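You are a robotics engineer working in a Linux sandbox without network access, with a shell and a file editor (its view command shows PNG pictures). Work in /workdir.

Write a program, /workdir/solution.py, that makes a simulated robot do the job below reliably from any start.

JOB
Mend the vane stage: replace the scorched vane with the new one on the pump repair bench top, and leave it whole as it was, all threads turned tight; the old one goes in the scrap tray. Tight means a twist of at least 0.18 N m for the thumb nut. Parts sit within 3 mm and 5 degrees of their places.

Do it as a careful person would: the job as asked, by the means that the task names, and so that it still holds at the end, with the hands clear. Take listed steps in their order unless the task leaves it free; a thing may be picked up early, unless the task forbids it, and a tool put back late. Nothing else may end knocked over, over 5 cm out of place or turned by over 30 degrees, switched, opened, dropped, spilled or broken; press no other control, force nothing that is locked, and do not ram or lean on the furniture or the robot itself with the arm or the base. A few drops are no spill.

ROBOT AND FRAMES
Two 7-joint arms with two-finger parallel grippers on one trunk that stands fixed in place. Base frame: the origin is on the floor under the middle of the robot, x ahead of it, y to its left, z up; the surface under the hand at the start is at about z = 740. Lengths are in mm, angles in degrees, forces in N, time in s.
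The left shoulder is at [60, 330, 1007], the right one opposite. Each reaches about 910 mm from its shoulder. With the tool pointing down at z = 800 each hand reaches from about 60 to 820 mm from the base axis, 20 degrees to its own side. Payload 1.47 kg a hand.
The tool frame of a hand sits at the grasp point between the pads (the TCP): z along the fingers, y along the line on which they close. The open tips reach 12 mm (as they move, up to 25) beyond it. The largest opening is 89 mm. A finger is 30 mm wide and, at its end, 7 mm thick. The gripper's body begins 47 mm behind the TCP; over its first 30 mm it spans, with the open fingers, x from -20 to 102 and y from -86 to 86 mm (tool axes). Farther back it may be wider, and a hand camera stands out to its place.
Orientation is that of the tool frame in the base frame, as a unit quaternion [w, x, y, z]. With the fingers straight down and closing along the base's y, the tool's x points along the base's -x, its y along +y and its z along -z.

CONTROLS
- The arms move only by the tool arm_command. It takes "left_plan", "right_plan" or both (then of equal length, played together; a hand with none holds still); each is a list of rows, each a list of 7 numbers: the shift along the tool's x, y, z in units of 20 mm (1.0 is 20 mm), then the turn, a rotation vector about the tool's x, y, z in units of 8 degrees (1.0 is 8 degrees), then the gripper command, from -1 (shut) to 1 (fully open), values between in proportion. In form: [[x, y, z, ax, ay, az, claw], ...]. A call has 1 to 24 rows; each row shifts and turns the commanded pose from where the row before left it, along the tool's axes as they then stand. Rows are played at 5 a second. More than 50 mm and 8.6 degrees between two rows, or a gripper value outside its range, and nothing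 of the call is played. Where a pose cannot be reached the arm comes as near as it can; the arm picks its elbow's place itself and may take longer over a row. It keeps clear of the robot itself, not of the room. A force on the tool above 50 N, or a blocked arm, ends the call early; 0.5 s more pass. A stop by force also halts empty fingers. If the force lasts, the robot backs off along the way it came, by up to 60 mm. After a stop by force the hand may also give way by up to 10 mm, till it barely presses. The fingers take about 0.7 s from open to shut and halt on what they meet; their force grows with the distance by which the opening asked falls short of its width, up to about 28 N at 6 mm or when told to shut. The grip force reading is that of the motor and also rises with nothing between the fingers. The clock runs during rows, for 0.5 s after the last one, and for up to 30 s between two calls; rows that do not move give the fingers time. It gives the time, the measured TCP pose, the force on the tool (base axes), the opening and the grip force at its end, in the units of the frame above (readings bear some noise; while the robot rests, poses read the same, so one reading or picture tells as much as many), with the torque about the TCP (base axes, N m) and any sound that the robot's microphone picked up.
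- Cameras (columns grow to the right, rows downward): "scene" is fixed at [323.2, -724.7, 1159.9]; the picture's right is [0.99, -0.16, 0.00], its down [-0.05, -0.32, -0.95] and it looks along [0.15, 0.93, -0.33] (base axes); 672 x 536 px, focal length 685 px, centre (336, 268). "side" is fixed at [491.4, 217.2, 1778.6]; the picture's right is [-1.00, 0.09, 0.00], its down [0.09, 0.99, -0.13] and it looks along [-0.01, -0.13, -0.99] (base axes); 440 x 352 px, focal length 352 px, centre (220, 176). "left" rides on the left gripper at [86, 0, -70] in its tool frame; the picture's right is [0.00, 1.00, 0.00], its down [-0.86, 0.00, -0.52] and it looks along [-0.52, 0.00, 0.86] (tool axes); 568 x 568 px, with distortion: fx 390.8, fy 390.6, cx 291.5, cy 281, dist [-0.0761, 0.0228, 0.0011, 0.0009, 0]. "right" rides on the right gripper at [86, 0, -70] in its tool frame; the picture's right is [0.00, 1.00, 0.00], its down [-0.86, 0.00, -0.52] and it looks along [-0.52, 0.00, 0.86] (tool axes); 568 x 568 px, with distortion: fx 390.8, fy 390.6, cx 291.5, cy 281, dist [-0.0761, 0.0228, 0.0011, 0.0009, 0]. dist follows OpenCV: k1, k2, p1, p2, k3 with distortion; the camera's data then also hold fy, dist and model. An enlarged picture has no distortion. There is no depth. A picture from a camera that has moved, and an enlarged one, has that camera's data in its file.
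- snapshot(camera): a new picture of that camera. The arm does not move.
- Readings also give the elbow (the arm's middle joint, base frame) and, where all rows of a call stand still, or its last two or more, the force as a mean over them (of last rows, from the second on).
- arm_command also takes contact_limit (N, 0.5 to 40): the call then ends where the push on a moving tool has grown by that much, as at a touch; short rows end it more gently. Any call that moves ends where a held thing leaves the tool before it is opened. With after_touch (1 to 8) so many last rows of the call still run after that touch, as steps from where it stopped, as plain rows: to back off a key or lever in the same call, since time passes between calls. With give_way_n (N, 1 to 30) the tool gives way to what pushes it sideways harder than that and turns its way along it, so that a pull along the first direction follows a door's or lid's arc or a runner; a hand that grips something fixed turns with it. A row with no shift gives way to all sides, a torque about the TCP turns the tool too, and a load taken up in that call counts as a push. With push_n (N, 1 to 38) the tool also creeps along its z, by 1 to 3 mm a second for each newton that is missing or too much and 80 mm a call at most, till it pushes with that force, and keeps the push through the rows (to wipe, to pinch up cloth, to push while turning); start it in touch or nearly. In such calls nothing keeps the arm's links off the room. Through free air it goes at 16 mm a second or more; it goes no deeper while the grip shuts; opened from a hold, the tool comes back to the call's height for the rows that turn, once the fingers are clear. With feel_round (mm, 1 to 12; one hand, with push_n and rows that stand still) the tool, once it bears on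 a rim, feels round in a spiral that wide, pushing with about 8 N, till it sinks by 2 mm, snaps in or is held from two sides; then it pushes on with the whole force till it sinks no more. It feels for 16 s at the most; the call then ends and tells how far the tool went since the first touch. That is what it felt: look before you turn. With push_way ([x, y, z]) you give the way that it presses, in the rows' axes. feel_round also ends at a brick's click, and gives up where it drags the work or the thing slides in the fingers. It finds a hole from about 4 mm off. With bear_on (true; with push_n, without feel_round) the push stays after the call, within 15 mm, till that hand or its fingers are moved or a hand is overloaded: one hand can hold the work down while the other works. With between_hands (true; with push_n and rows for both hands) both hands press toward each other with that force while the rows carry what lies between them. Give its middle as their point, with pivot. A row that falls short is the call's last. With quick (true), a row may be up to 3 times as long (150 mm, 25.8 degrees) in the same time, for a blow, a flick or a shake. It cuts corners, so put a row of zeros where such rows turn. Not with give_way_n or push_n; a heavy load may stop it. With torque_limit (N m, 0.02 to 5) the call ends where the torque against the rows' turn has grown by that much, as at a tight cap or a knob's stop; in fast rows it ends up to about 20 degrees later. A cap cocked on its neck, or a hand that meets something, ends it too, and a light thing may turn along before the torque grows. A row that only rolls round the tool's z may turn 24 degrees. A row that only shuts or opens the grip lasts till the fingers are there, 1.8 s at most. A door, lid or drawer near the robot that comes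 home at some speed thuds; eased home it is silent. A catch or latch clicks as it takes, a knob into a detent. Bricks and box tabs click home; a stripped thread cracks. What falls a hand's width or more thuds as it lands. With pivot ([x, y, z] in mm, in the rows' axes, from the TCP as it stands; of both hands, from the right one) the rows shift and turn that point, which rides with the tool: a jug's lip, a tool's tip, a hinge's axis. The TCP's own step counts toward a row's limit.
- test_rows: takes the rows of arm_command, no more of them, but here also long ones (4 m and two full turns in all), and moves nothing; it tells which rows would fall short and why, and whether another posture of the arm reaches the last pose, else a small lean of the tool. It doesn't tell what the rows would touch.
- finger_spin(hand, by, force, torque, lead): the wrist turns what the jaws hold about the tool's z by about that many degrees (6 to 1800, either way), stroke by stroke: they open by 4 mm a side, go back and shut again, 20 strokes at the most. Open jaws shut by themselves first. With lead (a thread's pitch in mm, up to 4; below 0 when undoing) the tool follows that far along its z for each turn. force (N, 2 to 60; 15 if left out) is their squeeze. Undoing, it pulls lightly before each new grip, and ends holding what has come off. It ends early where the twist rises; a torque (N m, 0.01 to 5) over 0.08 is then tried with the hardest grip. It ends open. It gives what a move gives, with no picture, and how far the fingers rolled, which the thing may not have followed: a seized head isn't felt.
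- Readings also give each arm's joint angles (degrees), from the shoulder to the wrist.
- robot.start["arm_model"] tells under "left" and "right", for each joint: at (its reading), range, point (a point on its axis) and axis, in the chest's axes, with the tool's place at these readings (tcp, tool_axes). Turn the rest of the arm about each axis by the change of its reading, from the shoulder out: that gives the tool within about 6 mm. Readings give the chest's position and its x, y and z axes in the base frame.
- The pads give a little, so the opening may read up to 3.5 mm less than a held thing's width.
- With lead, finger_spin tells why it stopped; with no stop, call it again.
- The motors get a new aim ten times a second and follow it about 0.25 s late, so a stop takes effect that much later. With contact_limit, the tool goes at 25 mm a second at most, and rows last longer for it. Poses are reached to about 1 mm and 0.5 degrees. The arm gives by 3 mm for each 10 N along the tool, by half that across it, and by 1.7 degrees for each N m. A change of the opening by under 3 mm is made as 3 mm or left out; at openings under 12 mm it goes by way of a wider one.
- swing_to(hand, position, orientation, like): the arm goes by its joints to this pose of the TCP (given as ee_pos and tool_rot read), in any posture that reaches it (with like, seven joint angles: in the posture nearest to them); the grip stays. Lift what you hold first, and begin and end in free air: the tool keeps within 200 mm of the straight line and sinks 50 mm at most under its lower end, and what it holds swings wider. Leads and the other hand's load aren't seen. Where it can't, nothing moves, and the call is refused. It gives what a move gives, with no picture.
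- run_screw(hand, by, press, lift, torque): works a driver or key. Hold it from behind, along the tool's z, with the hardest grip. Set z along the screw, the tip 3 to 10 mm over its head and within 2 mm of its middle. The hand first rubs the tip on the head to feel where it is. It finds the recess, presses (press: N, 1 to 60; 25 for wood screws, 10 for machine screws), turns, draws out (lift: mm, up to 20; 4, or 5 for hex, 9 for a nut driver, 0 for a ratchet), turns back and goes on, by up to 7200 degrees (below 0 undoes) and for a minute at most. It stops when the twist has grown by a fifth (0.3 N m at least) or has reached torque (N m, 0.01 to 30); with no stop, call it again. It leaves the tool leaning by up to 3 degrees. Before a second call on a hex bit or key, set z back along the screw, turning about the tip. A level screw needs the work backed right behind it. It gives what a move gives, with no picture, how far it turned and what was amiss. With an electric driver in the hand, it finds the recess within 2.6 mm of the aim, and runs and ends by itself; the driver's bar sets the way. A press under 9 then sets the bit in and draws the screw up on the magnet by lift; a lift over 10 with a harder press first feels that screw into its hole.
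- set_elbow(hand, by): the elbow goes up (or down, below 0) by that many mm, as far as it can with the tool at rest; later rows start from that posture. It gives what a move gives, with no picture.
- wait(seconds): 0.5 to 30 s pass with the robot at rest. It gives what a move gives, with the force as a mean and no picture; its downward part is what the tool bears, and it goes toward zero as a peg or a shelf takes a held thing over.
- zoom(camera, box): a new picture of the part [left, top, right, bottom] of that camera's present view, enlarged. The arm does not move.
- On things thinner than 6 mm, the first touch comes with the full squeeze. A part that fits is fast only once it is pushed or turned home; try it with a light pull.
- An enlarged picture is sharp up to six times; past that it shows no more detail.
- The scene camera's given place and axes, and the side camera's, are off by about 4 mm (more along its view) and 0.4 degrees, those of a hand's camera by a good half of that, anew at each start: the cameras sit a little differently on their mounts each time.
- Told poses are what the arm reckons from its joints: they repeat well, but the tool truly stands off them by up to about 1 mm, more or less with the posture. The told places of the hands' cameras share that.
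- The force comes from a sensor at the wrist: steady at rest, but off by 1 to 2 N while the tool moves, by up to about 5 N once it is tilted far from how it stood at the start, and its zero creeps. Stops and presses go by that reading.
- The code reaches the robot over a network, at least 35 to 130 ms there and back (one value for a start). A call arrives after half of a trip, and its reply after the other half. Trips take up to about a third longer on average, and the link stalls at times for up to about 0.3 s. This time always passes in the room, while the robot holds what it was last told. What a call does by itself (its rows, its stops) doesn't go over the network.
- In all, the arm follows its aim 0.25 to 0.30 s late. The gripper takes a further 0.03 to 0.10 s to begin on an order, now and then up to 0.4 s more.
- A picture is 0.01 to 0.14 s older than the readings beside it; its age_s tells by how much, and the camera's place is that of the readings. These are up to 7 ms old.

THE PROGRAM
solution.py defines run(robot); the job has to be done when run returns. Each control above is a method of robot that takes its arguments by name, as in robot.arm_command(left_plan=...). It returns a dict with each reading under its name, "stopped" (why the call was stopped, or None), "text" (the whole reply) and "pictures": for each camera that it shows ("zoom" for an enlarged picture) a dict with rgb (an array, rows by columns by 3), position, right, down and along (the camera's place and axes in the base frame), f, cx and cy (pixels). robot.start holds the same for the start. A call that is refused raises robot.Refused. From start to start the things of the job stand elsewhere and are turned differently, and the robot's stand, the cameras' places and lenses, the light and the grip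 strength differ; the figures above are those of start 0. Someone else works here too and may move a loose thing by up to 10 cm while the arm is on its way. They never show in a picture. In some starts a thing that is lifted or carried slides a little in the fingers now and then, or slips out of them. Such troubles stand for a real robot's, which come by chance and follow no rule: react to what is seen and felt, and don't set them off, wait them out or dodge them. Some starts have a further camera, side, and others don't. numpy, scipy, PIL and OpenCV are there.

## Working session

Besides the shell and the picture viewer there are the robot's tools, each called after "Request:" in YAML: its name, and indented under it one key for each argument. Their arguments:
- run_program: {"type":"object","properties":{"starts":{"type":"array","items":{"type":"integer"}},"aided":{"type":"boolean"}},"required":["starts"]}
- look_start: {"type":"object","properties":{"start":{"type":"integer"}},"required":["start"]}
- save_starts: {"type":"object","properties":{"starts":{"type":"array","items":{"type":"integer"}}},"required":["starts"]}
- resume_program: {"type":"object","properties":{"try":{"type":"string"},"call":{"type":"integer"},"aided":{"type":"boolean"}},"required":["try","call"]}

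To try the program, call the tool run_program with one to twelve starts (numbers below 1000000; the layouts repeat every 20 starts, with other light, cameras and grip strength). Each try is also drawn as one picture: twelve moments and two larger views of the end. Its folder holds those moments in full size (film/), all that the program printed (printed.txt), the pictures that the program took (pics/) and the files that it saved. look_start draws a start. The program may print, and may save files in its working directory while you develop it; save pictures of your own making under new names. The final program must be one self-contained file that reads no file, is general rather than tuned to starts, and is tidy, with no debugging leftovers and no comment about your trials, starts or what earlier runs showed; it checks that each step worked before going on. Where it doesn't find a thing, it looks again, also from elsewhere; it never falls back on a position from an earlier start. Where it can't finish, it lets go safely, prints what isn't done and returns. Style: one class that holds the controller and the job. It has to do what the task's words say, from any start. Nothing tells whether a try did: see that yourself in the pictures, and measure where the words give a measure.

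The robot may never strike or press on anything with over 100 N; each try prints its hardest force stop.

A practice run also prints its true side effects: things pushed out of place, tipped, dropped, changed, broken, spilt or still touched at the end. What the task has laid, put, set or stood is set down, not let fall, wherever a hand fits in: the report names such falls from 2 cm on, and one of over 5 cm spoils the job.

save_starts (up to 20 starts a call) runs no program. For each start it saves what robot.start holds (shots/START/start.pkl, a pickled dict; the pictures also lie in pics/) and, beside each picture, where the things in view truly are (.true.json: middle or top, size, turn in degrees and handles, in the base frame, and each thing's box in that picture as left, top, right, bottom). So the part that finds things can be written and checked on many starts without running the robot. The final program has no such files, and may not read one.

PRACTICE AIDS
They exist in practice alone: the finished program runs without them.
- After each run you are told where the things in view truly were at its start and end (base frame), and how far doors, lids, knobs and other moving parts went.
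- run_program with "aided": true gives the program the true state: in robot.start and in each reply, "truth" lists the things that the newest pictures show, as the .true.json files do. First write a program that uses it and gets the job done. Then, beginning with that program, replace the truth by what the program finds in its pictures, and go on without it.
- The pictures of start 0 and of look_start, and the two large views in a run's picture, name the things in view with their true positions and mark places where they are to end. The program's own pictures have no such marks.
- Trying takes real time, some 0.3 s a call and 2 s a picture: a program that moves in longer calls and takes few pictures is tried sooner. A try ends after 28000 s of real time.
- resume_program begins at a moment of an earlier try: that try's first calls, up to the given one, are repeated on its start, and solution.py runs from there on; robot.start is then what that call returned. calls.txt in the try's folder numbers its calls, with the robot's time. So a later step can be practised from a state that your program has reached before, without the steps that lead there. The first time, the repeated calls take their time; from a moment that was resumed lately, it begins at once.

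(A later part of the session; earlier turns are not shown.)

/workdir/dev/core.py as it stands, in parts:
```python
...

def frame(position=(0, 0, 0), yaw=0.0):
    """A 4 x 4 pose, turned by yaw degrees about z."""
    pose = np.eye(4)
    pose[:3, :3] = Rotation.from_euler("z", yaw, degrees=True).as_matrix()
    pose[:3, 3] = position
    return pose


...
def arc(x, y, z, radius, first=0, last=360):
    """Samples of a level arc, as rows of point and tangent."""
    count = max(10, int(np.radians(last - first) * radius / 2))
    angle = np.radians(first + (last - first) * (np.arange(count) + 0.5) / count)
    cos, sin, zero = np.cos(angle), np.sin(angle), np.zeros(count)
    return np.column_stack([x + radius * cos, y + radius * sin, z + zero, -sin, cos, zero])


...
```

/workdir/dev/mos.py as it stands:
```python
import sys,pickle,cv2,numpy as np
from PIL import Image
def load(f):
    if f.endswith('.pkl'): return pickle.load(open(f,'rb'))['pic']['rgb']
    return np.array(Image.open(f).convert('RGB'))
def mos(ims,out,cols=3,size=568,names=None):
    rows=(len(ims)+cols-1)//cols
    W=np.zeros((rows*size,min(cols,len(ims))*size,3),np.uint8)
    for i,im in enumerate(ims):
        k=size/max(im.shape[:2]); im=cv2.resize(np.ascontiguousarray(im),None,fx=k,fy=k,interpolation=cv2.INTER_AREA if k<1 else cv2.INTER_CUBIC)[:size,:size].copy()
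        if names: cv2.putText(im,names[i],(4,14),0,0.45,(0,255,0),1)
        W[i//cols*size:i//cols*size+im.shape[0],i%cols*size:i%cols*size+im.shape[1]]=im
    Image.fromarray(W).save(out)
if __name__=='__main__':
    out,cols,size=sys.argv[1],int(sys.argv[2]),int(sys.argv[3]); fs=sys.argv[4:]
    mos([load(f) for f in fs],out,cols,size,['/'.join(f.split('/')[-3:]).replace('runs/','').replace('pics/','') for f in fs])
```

View /workdir/v.png

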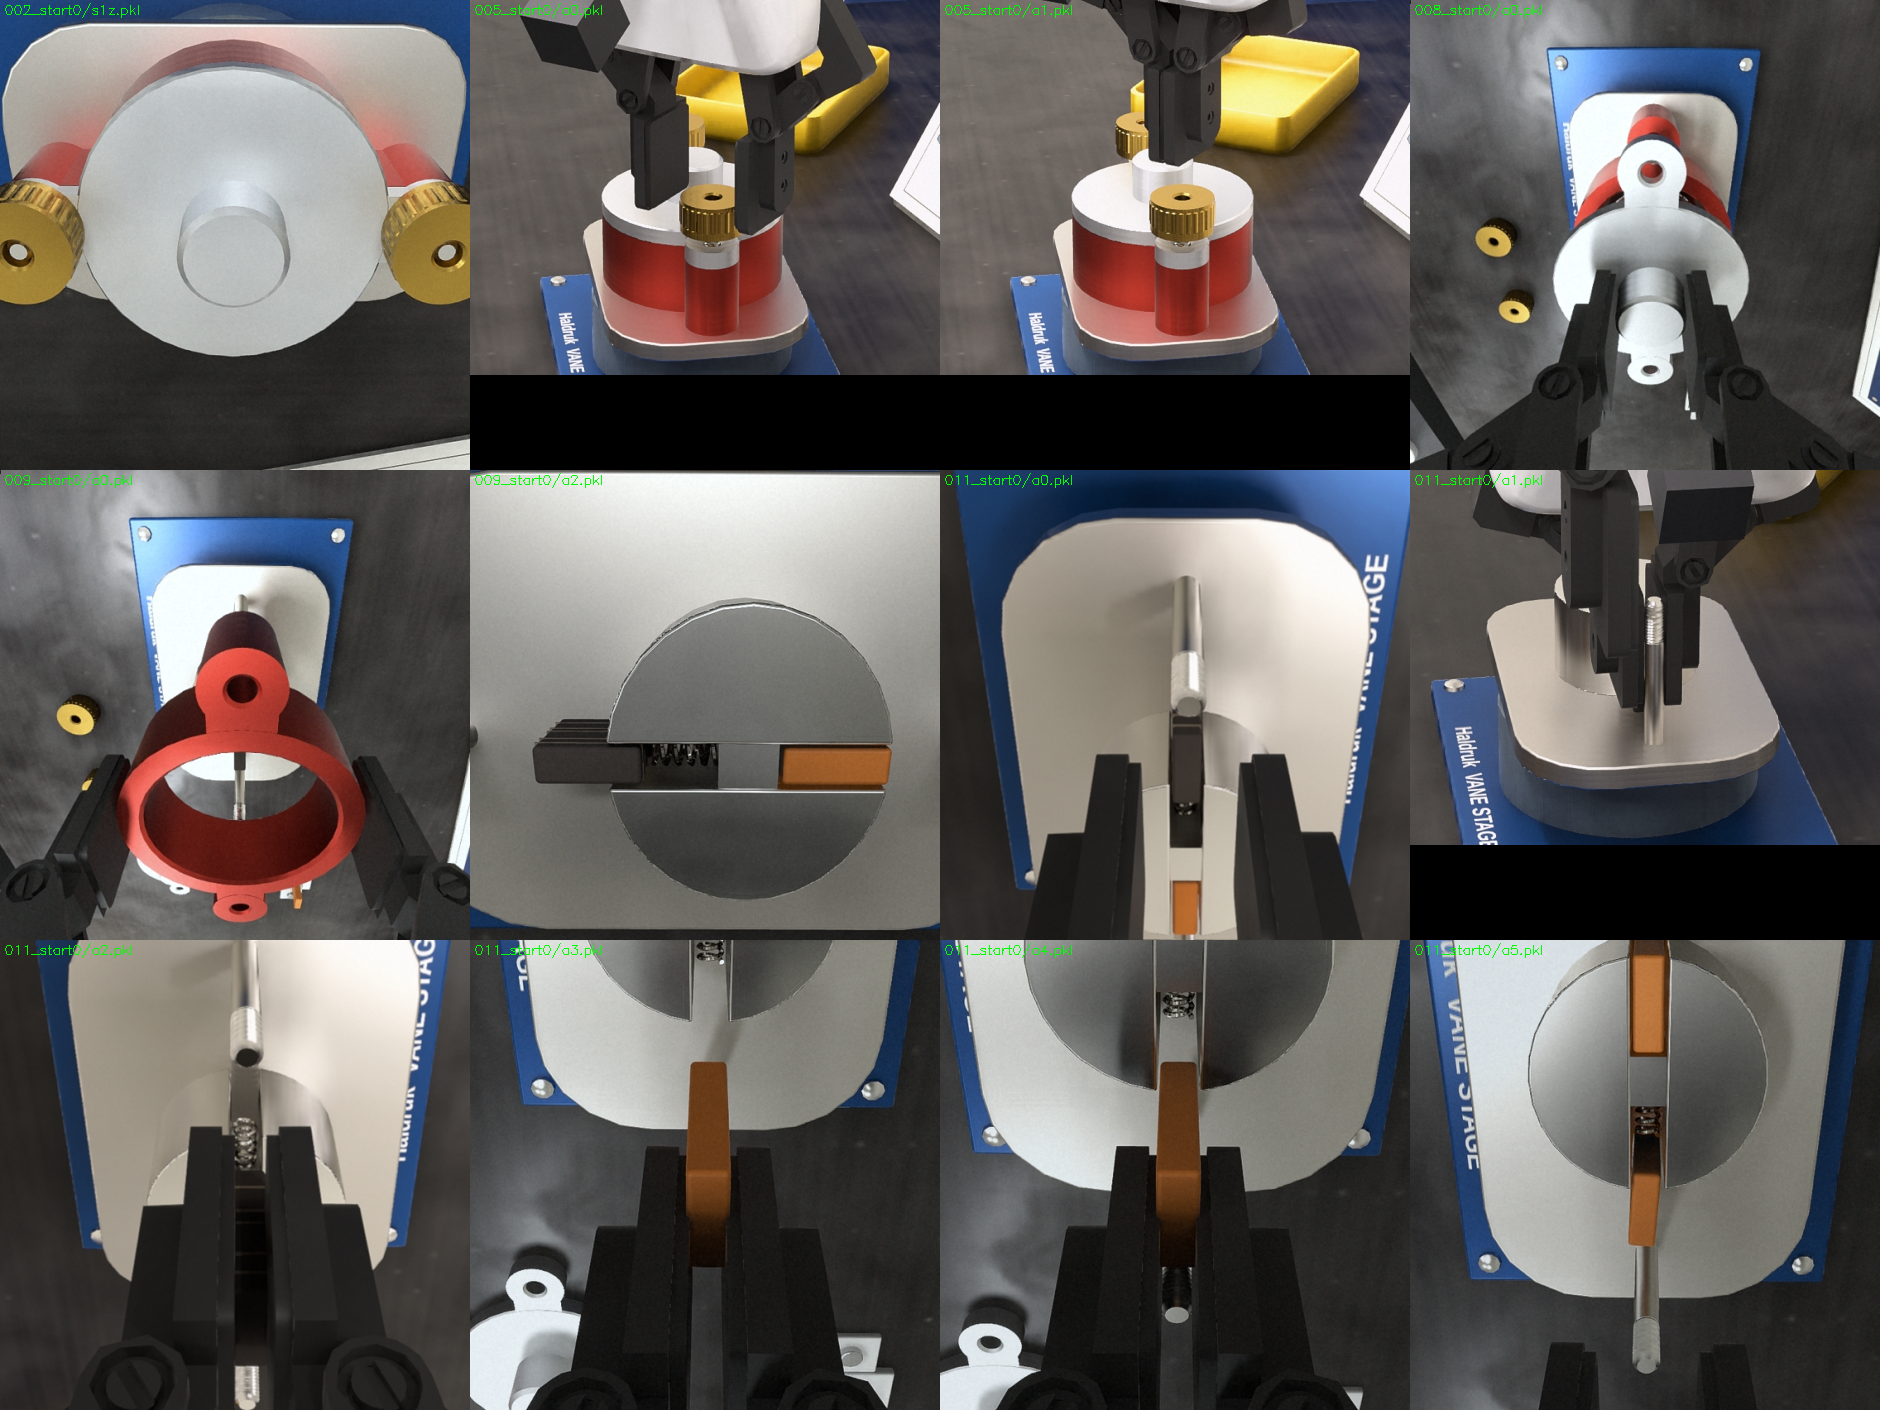

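```bash
cd /workdir; cat > dev/p1_vision.py <<'EOF'
"""Replace the scorched vane of the vane stage.

Lengths are in mm and angles in degrees. Poses are 4 x 4 matrices in the base frame. A part's own
frame lies in the middle of its underside, with x along the line of its holes or its long side.
"""
from dataclasses import dataclass

import cv2
import numpy as np
from scipy.optimize import least_squares
from scipy.spatial.transform import Rotation

DOWN = np.diag([1.0, -1.0, -1.0, 1.0])


def frame(x=0.0, y=0.0, z=0.0, yaw=0.0):
    """A level pose."""
    return nudge([x, y, z, 0, 0, yaw])


def nudge(step):
    """The pose for a shift and a rotation vector."""
    pose = np.eye(4)
    pose[:3, :3] = Rotation.from_rotvec(step[3:6], degrees=True).as_matrix()
    pose[:3, 3] = step[:3]
    return pose


def step_of(pose):
    """The shift and the rotation vector of a pose."""
    return np.r_[pose[:3, 3], Rotation.from_matrix(pose[:3, :3]).as_rotvec(degrees=True)]


def between(first, second):
    """The second pose as seen from the first."""
    return np.linalg.inv(first) @ second


def apply(pose, points):
    return np.asarray(points, float) @ pose[:3, :3].T + pose[:3, 3]


def yaw_of(pose):
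    return float(np.degrees(np.arctan2(pose[1, 0], pose[0, 0])))


def wrap(angle, period=360):
    return (angle + period / 2) % period - period / 2


def at_height(pose, z):
    return frame(z=z - pose[2, 3]) @ pose


def gap(first, second):
    """The distance between two poses as seen from above."""
    return float(np.linalg.norm(first[:2, 3] - second[:2, 3]))


def arc(x, y, z, radius, first=0, last=360):
    """Samples of a level arc, as rows of point and tangent."""
    count = max(16, int(np.radians(last - first) * radius / 2))
    angle = np.radians(first + (last - first) * (np.arange(count) + 0.5) / count)
    cos, sin, zero = np.cos(angle), np.sin(angle), np.zeros(count)
    return np.column_stack([x + radius * cos, y + radius * sin, z + zero, -sin, cos, zero])


def line(start, end):
    """Samples of a straight edge, as rows of point and tangent."""
    way = np.subtract(end, start, dtype=float)
    length = np.linalg.norm(way)
    count = max(5, int(length))
    points = start + np.outer((np.arange(count) + 0.5) / count, way)
    return np.hstack([points, np.tile(way / length, (count, 1))])


def moved(pose, edges):
    return np.hstack([apply(pose, edges[:, :3]), edges[:, 3:] @ pose[:3, :3].T])


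def both_ends(*edges):
    """Edges together with their copies half a turn on."""
    edges = np.vstack(edges)
    return np.vstack([edges, moved(frame(yaw=180), edges)])


def box_corners(xs, ys, zs):
    return np.array([(x, y, z) for x in xs for y in ys for z in zs], float)


def finger_length(opening):
    """How far the finger tips reach beyond the TCP."""
    return float(np.interp(opening, [0, 14, 26, 40, 60, 78, 89], [24.6, 25.3, 25, 24.1, 20.9, 16, 12.2]))


def colours(rgb):
    """Masks of the colours that the things of the job have."""
    hue, saturation, value = np.moveaxis(cv2.cvtColor(rgb, cv2.COLOR_RGB2HSV_FULL).astype(float), -1, 0)
    hue = wrap(hue * 360 / 256)
    vivid = (saturation > 90) & (value > 45)
    return {"red": vivid & (hue > -25) & (hue < 13),
            "orange": vivid & (hue >= 13) & (hue < 37),
            "yellow": vivid & (hue >= 33) & (hue < 68),
            "white": (saturation < 70) & (value > 120)}


class View:
    """A picture with its camera's place, and with the pixels that the fingers hide."""

    def __init__(self, picture, mount, tool, opening):
        self.rgb = np.ascontiguousarray(picture["rgb"], np.uint8)
        self.smooth = cv2.GaussianBlur(self.rgb.astype(np.float32), (0, 0), 0.8)
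        self.focal = np.array([picture["f"], picture.get("fy", picture["f"])], float)
        self.centre = np.array([picture["cx"], picture["cy"]], float)
        self.dist = picture.get("dist", (0, 0, 0, 0, 0))
        self.pose = np.eye(4)
        self.pose[:3] = np.column_stack([picture[key] for key in ("right", "down", "along", "position")])
        self.pose = self.pose @ mount
        self.clear = np.zeros(self.rgb.shape[:2], np.uint8)
        self.clear[3:-3, 3:-3] = 255
        half, tip = opening / 2, finger_length(opening)
        for side in (-1, 1):
            for depth, inner, outer, zs in ((16, 0, 11, (tip - 45, tip + 1)), (16, 4, 20, (-47, tip - 32)),
                                            (14, 10, 45, (-55, tip - 52))):
                corners = box_corners((-depth, depth), (side * (half + inner), side * (half + outer)), zs)
                outline = cv2.convexHull(self.project(apply(tool, corners)).astype(np.int32))
                cv2.fillConvexPoly(self.clear, outline, 0)

    def project(self, points, shift=np.eye(4)):
        """The pixels that show these points, for a camera that is shifted on its mount."""
        local = apply(np.linalg.inv(self.pose @ shift), points)
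        x, y = np.moveaxis(np.clip(local[..., :2] / np.maximum(local[..., 2:], 1.0), -4, 4), -1, 0)
        k1, k2, p1, p2, k3 = self.dist
        r2 = np.minimum(x * x + y * y, 1.5)
        scale = 1 + r2 * (k1 + r2 * (k2 + r2 * k3))
        bent = np.stack([x * scale + 2 * p1 * x * y + p2 * (r2 + 2 * x * x),
                         y * scale + 2 * p2 * x * y + p1 * (r2 + 2 * y * y)], -1)
        return self.centre + self.focal * bent

    @staticmethod
    def read(image, pixels):
        pixels = np.asarray(pixels, np.float32)
        return cv2.remap(image, pixels[..., 0], pixels[..., 1], cv2.INTER_LINEAR)

    def plan(self, middle, half, cell):
        """The plane of a pose as a map (rows along its x), and the mask of what is seen of it."""
        ticks = np.arange(-round(half / cell), round(half / cell) + 1) * cell
        x, y = np.meshgrid(ticks, ticks, indexing="ij")
        pixels = self.project(apply(middle, np.stack([x, y, 0 * x], -1)))
        return self.read(self.rgb, pixels), self.read(self.clear, pixels) == 255

    def share(self, colour, points):
        """The share of these points that shows a colour."""
        pixels = self.project(points)[None]
        seen = self.read(self.clear, pixels) == 255
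        return float((colours(self.read(self.rgb, pixels))[colour] & seen).sum() / max(seen.sum(), 1))

    def snap(self, edges, reach, shift):
        """For each edge sample in view: its point, the picture's edge near it, and the normal per mm."""
        points = edges[:, :3]
        pixels = self.project(points, shift)
        along = self.project(points + edges[:, 3:], shift) - pixels
        along /= np.linalg.norm(along, axis=1, keepdims=True) + 1e-9
        normal = along[:, ::-1] * (1, -1)
        scale = self.focal[0] / np.linalg.norm(points - self.pose[:3, 3], axis=1)
        count = int(np.ceil(2 * reach * scale.max())) + 3
        ticks = np.arange(-count, count + 1) / 2
        strip = pixels[:, None] + ticks[:, None] * normal[:, None]
        profile = sum(self.read(self.smooth, strip + side * along[:, None]) for side in (-1.5, 0, 1.5)) / 3
        slope = np.linalg.norm(np.gradient(profile, axis=1), axis=2) * 2
        slope[self.read(self.clear, strip) < 255] = 0
        peak = (slope[:, 1:-1] >= slope[:, :-2]) & (slope[:, 1:-1] > slope[:, 2:]) & (slope[:, :-2] * slope[:, 2:] > 0)
        worth = np.sqrt(slope[:, 1:-1]) * peak * np.exp(-(ticks[1:-1] / (reach * scale[:, None] + 1)) ** 2)
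        best, rows = worth.argmax(axis=1) + 1, np.arange(len(points))
        low, top, high = (slope[rows, best + side] for side in (-1, 0, 1))
        offset = ticks[best] + np.clip((high - low) / (2 * top - low - high + 1e-6), -1, 1) / 4
        seen = self.read(self.clear, pixels[None])[0] == 255
        found = seen & (worth.max(axis=1) > 0) & (top > 4)
        return seen, found, (pixels + offset[:, None] * normal)[found], (normal / scale[:, None])[found]


def fit(views, edges, pose, spread, mount_spread=(0,) * 6, reaches=(3, 2, 1.2, 0.7)):
    """Fit a model's edges to pictures.

    The spreads tell how far the pose and the camera's mount may be off in each of their six ways.
    Gives the pose, the mount's correction, and the share of the edges in view that were met.
    """
    sigma = np.r_[spread, mount_spread].astype(float)
    free = sigma > 0

    def unpack(values):
        step = np.zeros(12)
        step[free] = values * sigma[free]
        return pose @ nudge(step[:6]), nudge(step[6:])

    def misses(values):
        placed, shift = unpack(values)
        return np.concatenate([((view.project(apply(placed, edges[found, :3]), shift) - pixels) * normal).sum(axis=1)
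                               for view, (_, found, pixels, normal) in zip(views, matches)])

    def residuals(values):
        miss = misses(values) * 4 / reach
        return np.r_[np.sign(miss) * np.sqrt(np.log1p(miss ** 2)), values]

    values = np.zeros(free.sum())
    for reach in reaches:
        placed, shift = unpack(values)
        matches = [view.snap(moved(placed, edges), reach, shift) for view in views]
        values = least_squares(residuals, values, max_nfev=12).x
    in_view = max(sum(match[0].sum() for match in matches), 0.4 * len(edges) * len(views))
    return (*unpack(values), float((abs(misses(values)) < 0.4).sum() / in_view))


def search(view, edges, middle, half, yaws, cell=1.0, count=6):
    """The likeliest level poses of a model around a pose, by the directions of the picture's edges."""
    height = np.median(edges[:, 2])
    edges = edges[abs(edges[:, 2] - height) < 2]
    size = int(np.hypot(edges[:, 0], edges[:, 1]).max() / cell) + 2
    image, seen = view.plan(middle @ frame(z=height), half + size * cell, cell)
    image = cv2.GaussianBlur(image.astype(np.float32), (0, 0), 0.7)
    gx, gy = np.gradient(image, axis=(0, 1))
    field = np.dstack([(gx * gx - gy * gy).sum(-1), 2 * (gx * gy).sum(-1)])
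    field /= (gx * gx + gy * gy).sum(-1, keepdims=True) + 150
    field[cv2.erode(seen.astype(np.uint8), np.ones((5, 5), np.uint8)) == 0] = 0
    scores = []
    for yaw in yaws:
        turned = moved(frame(yaw=yaw), edges)
        cells = np.round(turned[:, :2] / cell).astype(int) + size
        tx, ty = turned[:, 3], turned[:, 4]
        kernel = np.zeros((2 * size + 1, 2 * size + 1, 2), np.float32)
        np.add.at(kernel, (cells[:, 0], cells[:, 1]), np.column_stack([ty * ty - tx * tx, -2 * tx * ty]))
        scores.append(cv2.matchTemplate(field, cv2.GaussianBlur(kernel, (0, 0), 0.6), cv2.TM_CCORR))
    best, turn = np.max(scores, axis=0), np.argmax(scores, axis=0)
    poses = []
    for _ in range(count):
        i, j = np.unravel_index(best.argmax(), best.shape)
        x, y = (np.array([i, j]) - (len(best) - 1) / 2) * cell
        poses.append(middle @ frame(x, y, 0, yaws[turn[i, j]]))
        cv2.circle(best, (int(j), int(i)), int(8 / cell), -1e6, -1)
    return poses


STUD = 50.0
NUT_EDGES = np.vstack([arc(0, 0, 13.2, 12.7), arc(0, 0, 14, 3.65)])
COVER_EDGES = np.vstack([both_ends(arc(0, 0, 6.5, 38.8, 16, 164), arc(STUD, 0, 6.5, 10.9, -115, 115),
                                   arc(STUD, 0, 7, 4.6)), arc(0, 0, 24, 11.5)])
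RING_EDGES = both_ends(arc(0, 0, 30, 38.8, 16, 164), arc(0, 0, 30, 32, 0, 180), arc(STUD, 0, 30, 10.9, -115, 115),
                       arc(STUD, 0, 30, 4.6))
VANE_EDGES = both_ends(line((-8, 3, 28.7), (8, 3, 28.7)), line((9, -2.4, 28.7), (9, 2.4, 28.7)))
CLOSED_EDGES = np.vstack([both_ends(arc(0, 0, 82.5, 38.8, 28, 152), moved(frame(STUD, 0, 83), NUT_EDGES)),
                          arc(0, 0, 100, 11.5)])
OPEN_EDGES = np.vstack([arc(6.5, 0, 75, 23.5, 12, 168), arc(6.5, 0, 75, 23.5, 192, 348),
                        line((-15, 3.7, 75), (28, 3.7, 75)), line((-15, -3.7, 75), (28, -3.7, 75)),
                        both_ends(arc(STUD, 0, 95, 2))])
EOF
cat > dev/tv.py <<'EOF'
import sys,pickle,time; sys.path.insert(0,'dev')
from p1_vision import *
from mos import mos
np.set_printoptions(precision=2,suppress=True,linewidth=160)
def toolpose(st,h):
    q=st[h+'_tool_rot'];T=np.eye(4);T[:3,:3]=Rotation.from_quat([q[1],q[2],q[3],q[0]]).as_matrix();T[:3,3]=st[h+'_ee_pos'];return T
def load(f,h='right',mount=np.eye(4)):
    d=pickle.load(open(f,'rb'));T=toolpose(d['st'],h)
    v=View(d['pic'],mount,T,d['st'][h+'_grip_width']);v.tool=T;v.truth=d.get('truth');return v
def over(v,edges=None,k=2,shift=np.eye(4)):
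    im=cv2.resize(v.rgb,None,fx=k,fy=k,interpolation=cv2.INTER_CUBIC)
    cs,_=cv2.findContours(cv2.resize(v.clear,None,fx=k,fy=k,interpolation=0),cv2.RETR_LIST,cv2.CHAIN_APPROX_NONE);cv2.drawContours(im,cs,-1,(255,0,255),1)
    if edges is not None:
        for p in v.project(edges[:,:3],shift): cv2.circle(im,(int((p[0]+.5)*k),int((p[1]+.5)*k)),1,(0,255,0),-1)
    return im
if __name__=='__main__':
    ims=[]
    LV=(3,3,0,0,0,4);F6=(3,3,3,4,4,4)
    for f,e,p,sp in [('002_start0/s1z',CLOSED_EDGES,frame(446,50,740,90),LV),('008_start0/a0',COVER_EDGES,frame(0,0,-35),F6),('009_start0/a0',RING_EDGES,frame(0,0,-26),F6),('009_start0/a3',OPEN_EDGES,frame(446,50,740,90),LV),('008_start0/a1',COVER_EDGES,None,LV),('002_start0/v1',VANE_EDGES,frame(506,-200,744,90),LV)]:
        v=load('runs/'+f+'.pkl');t=time.time()
        if p is None: p=search(v,e,frame(*v.tool[:2,3],740),120,np.arange(0,180,5))[0];print(step_of(p),time.time()-t)
        if sp is F6: p=v.tool@DOWN@p
        P,_,q=fit([v],e,p,sp);print(f,step_of(between(p,P)),round(q,2),time.time()-t)
        ims.append(over(v,moved(P,e)))
    mos(ims,'v.png',3,660)
EOF
python3 dev/tv.py
```

```text
002_start0/s1z [ 0.48 -2.41  0.    0.    0.   -0.77] 0.78 0.03326702117919922
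008_start0/a0 [-1.14 -1.05 -0.33 -0.12  0.08 -0.36] 0.97 0.03352499008178711
009_start0/a0 [-0.61 -1.09 -0.18 -0.01  0.05 -0.42] 0.97 0.034271955490112305
009_start0/a3 [-0.06 -2.38  0.    0.    0.   -0.45] 0.8 0.026365041732788086
[ 381.6 -170.9  740.     0.     0.    90. ] 0.24616599082946777
008_start0/a1 [-0.1  -0.1   0.    0.    0.   -0.53] 0.84 0.2705545425415039
002_start0/v1 [ 0.12 -2.12  0.    0.    0.   -0.47] 1.0 0.011108636856079102
```

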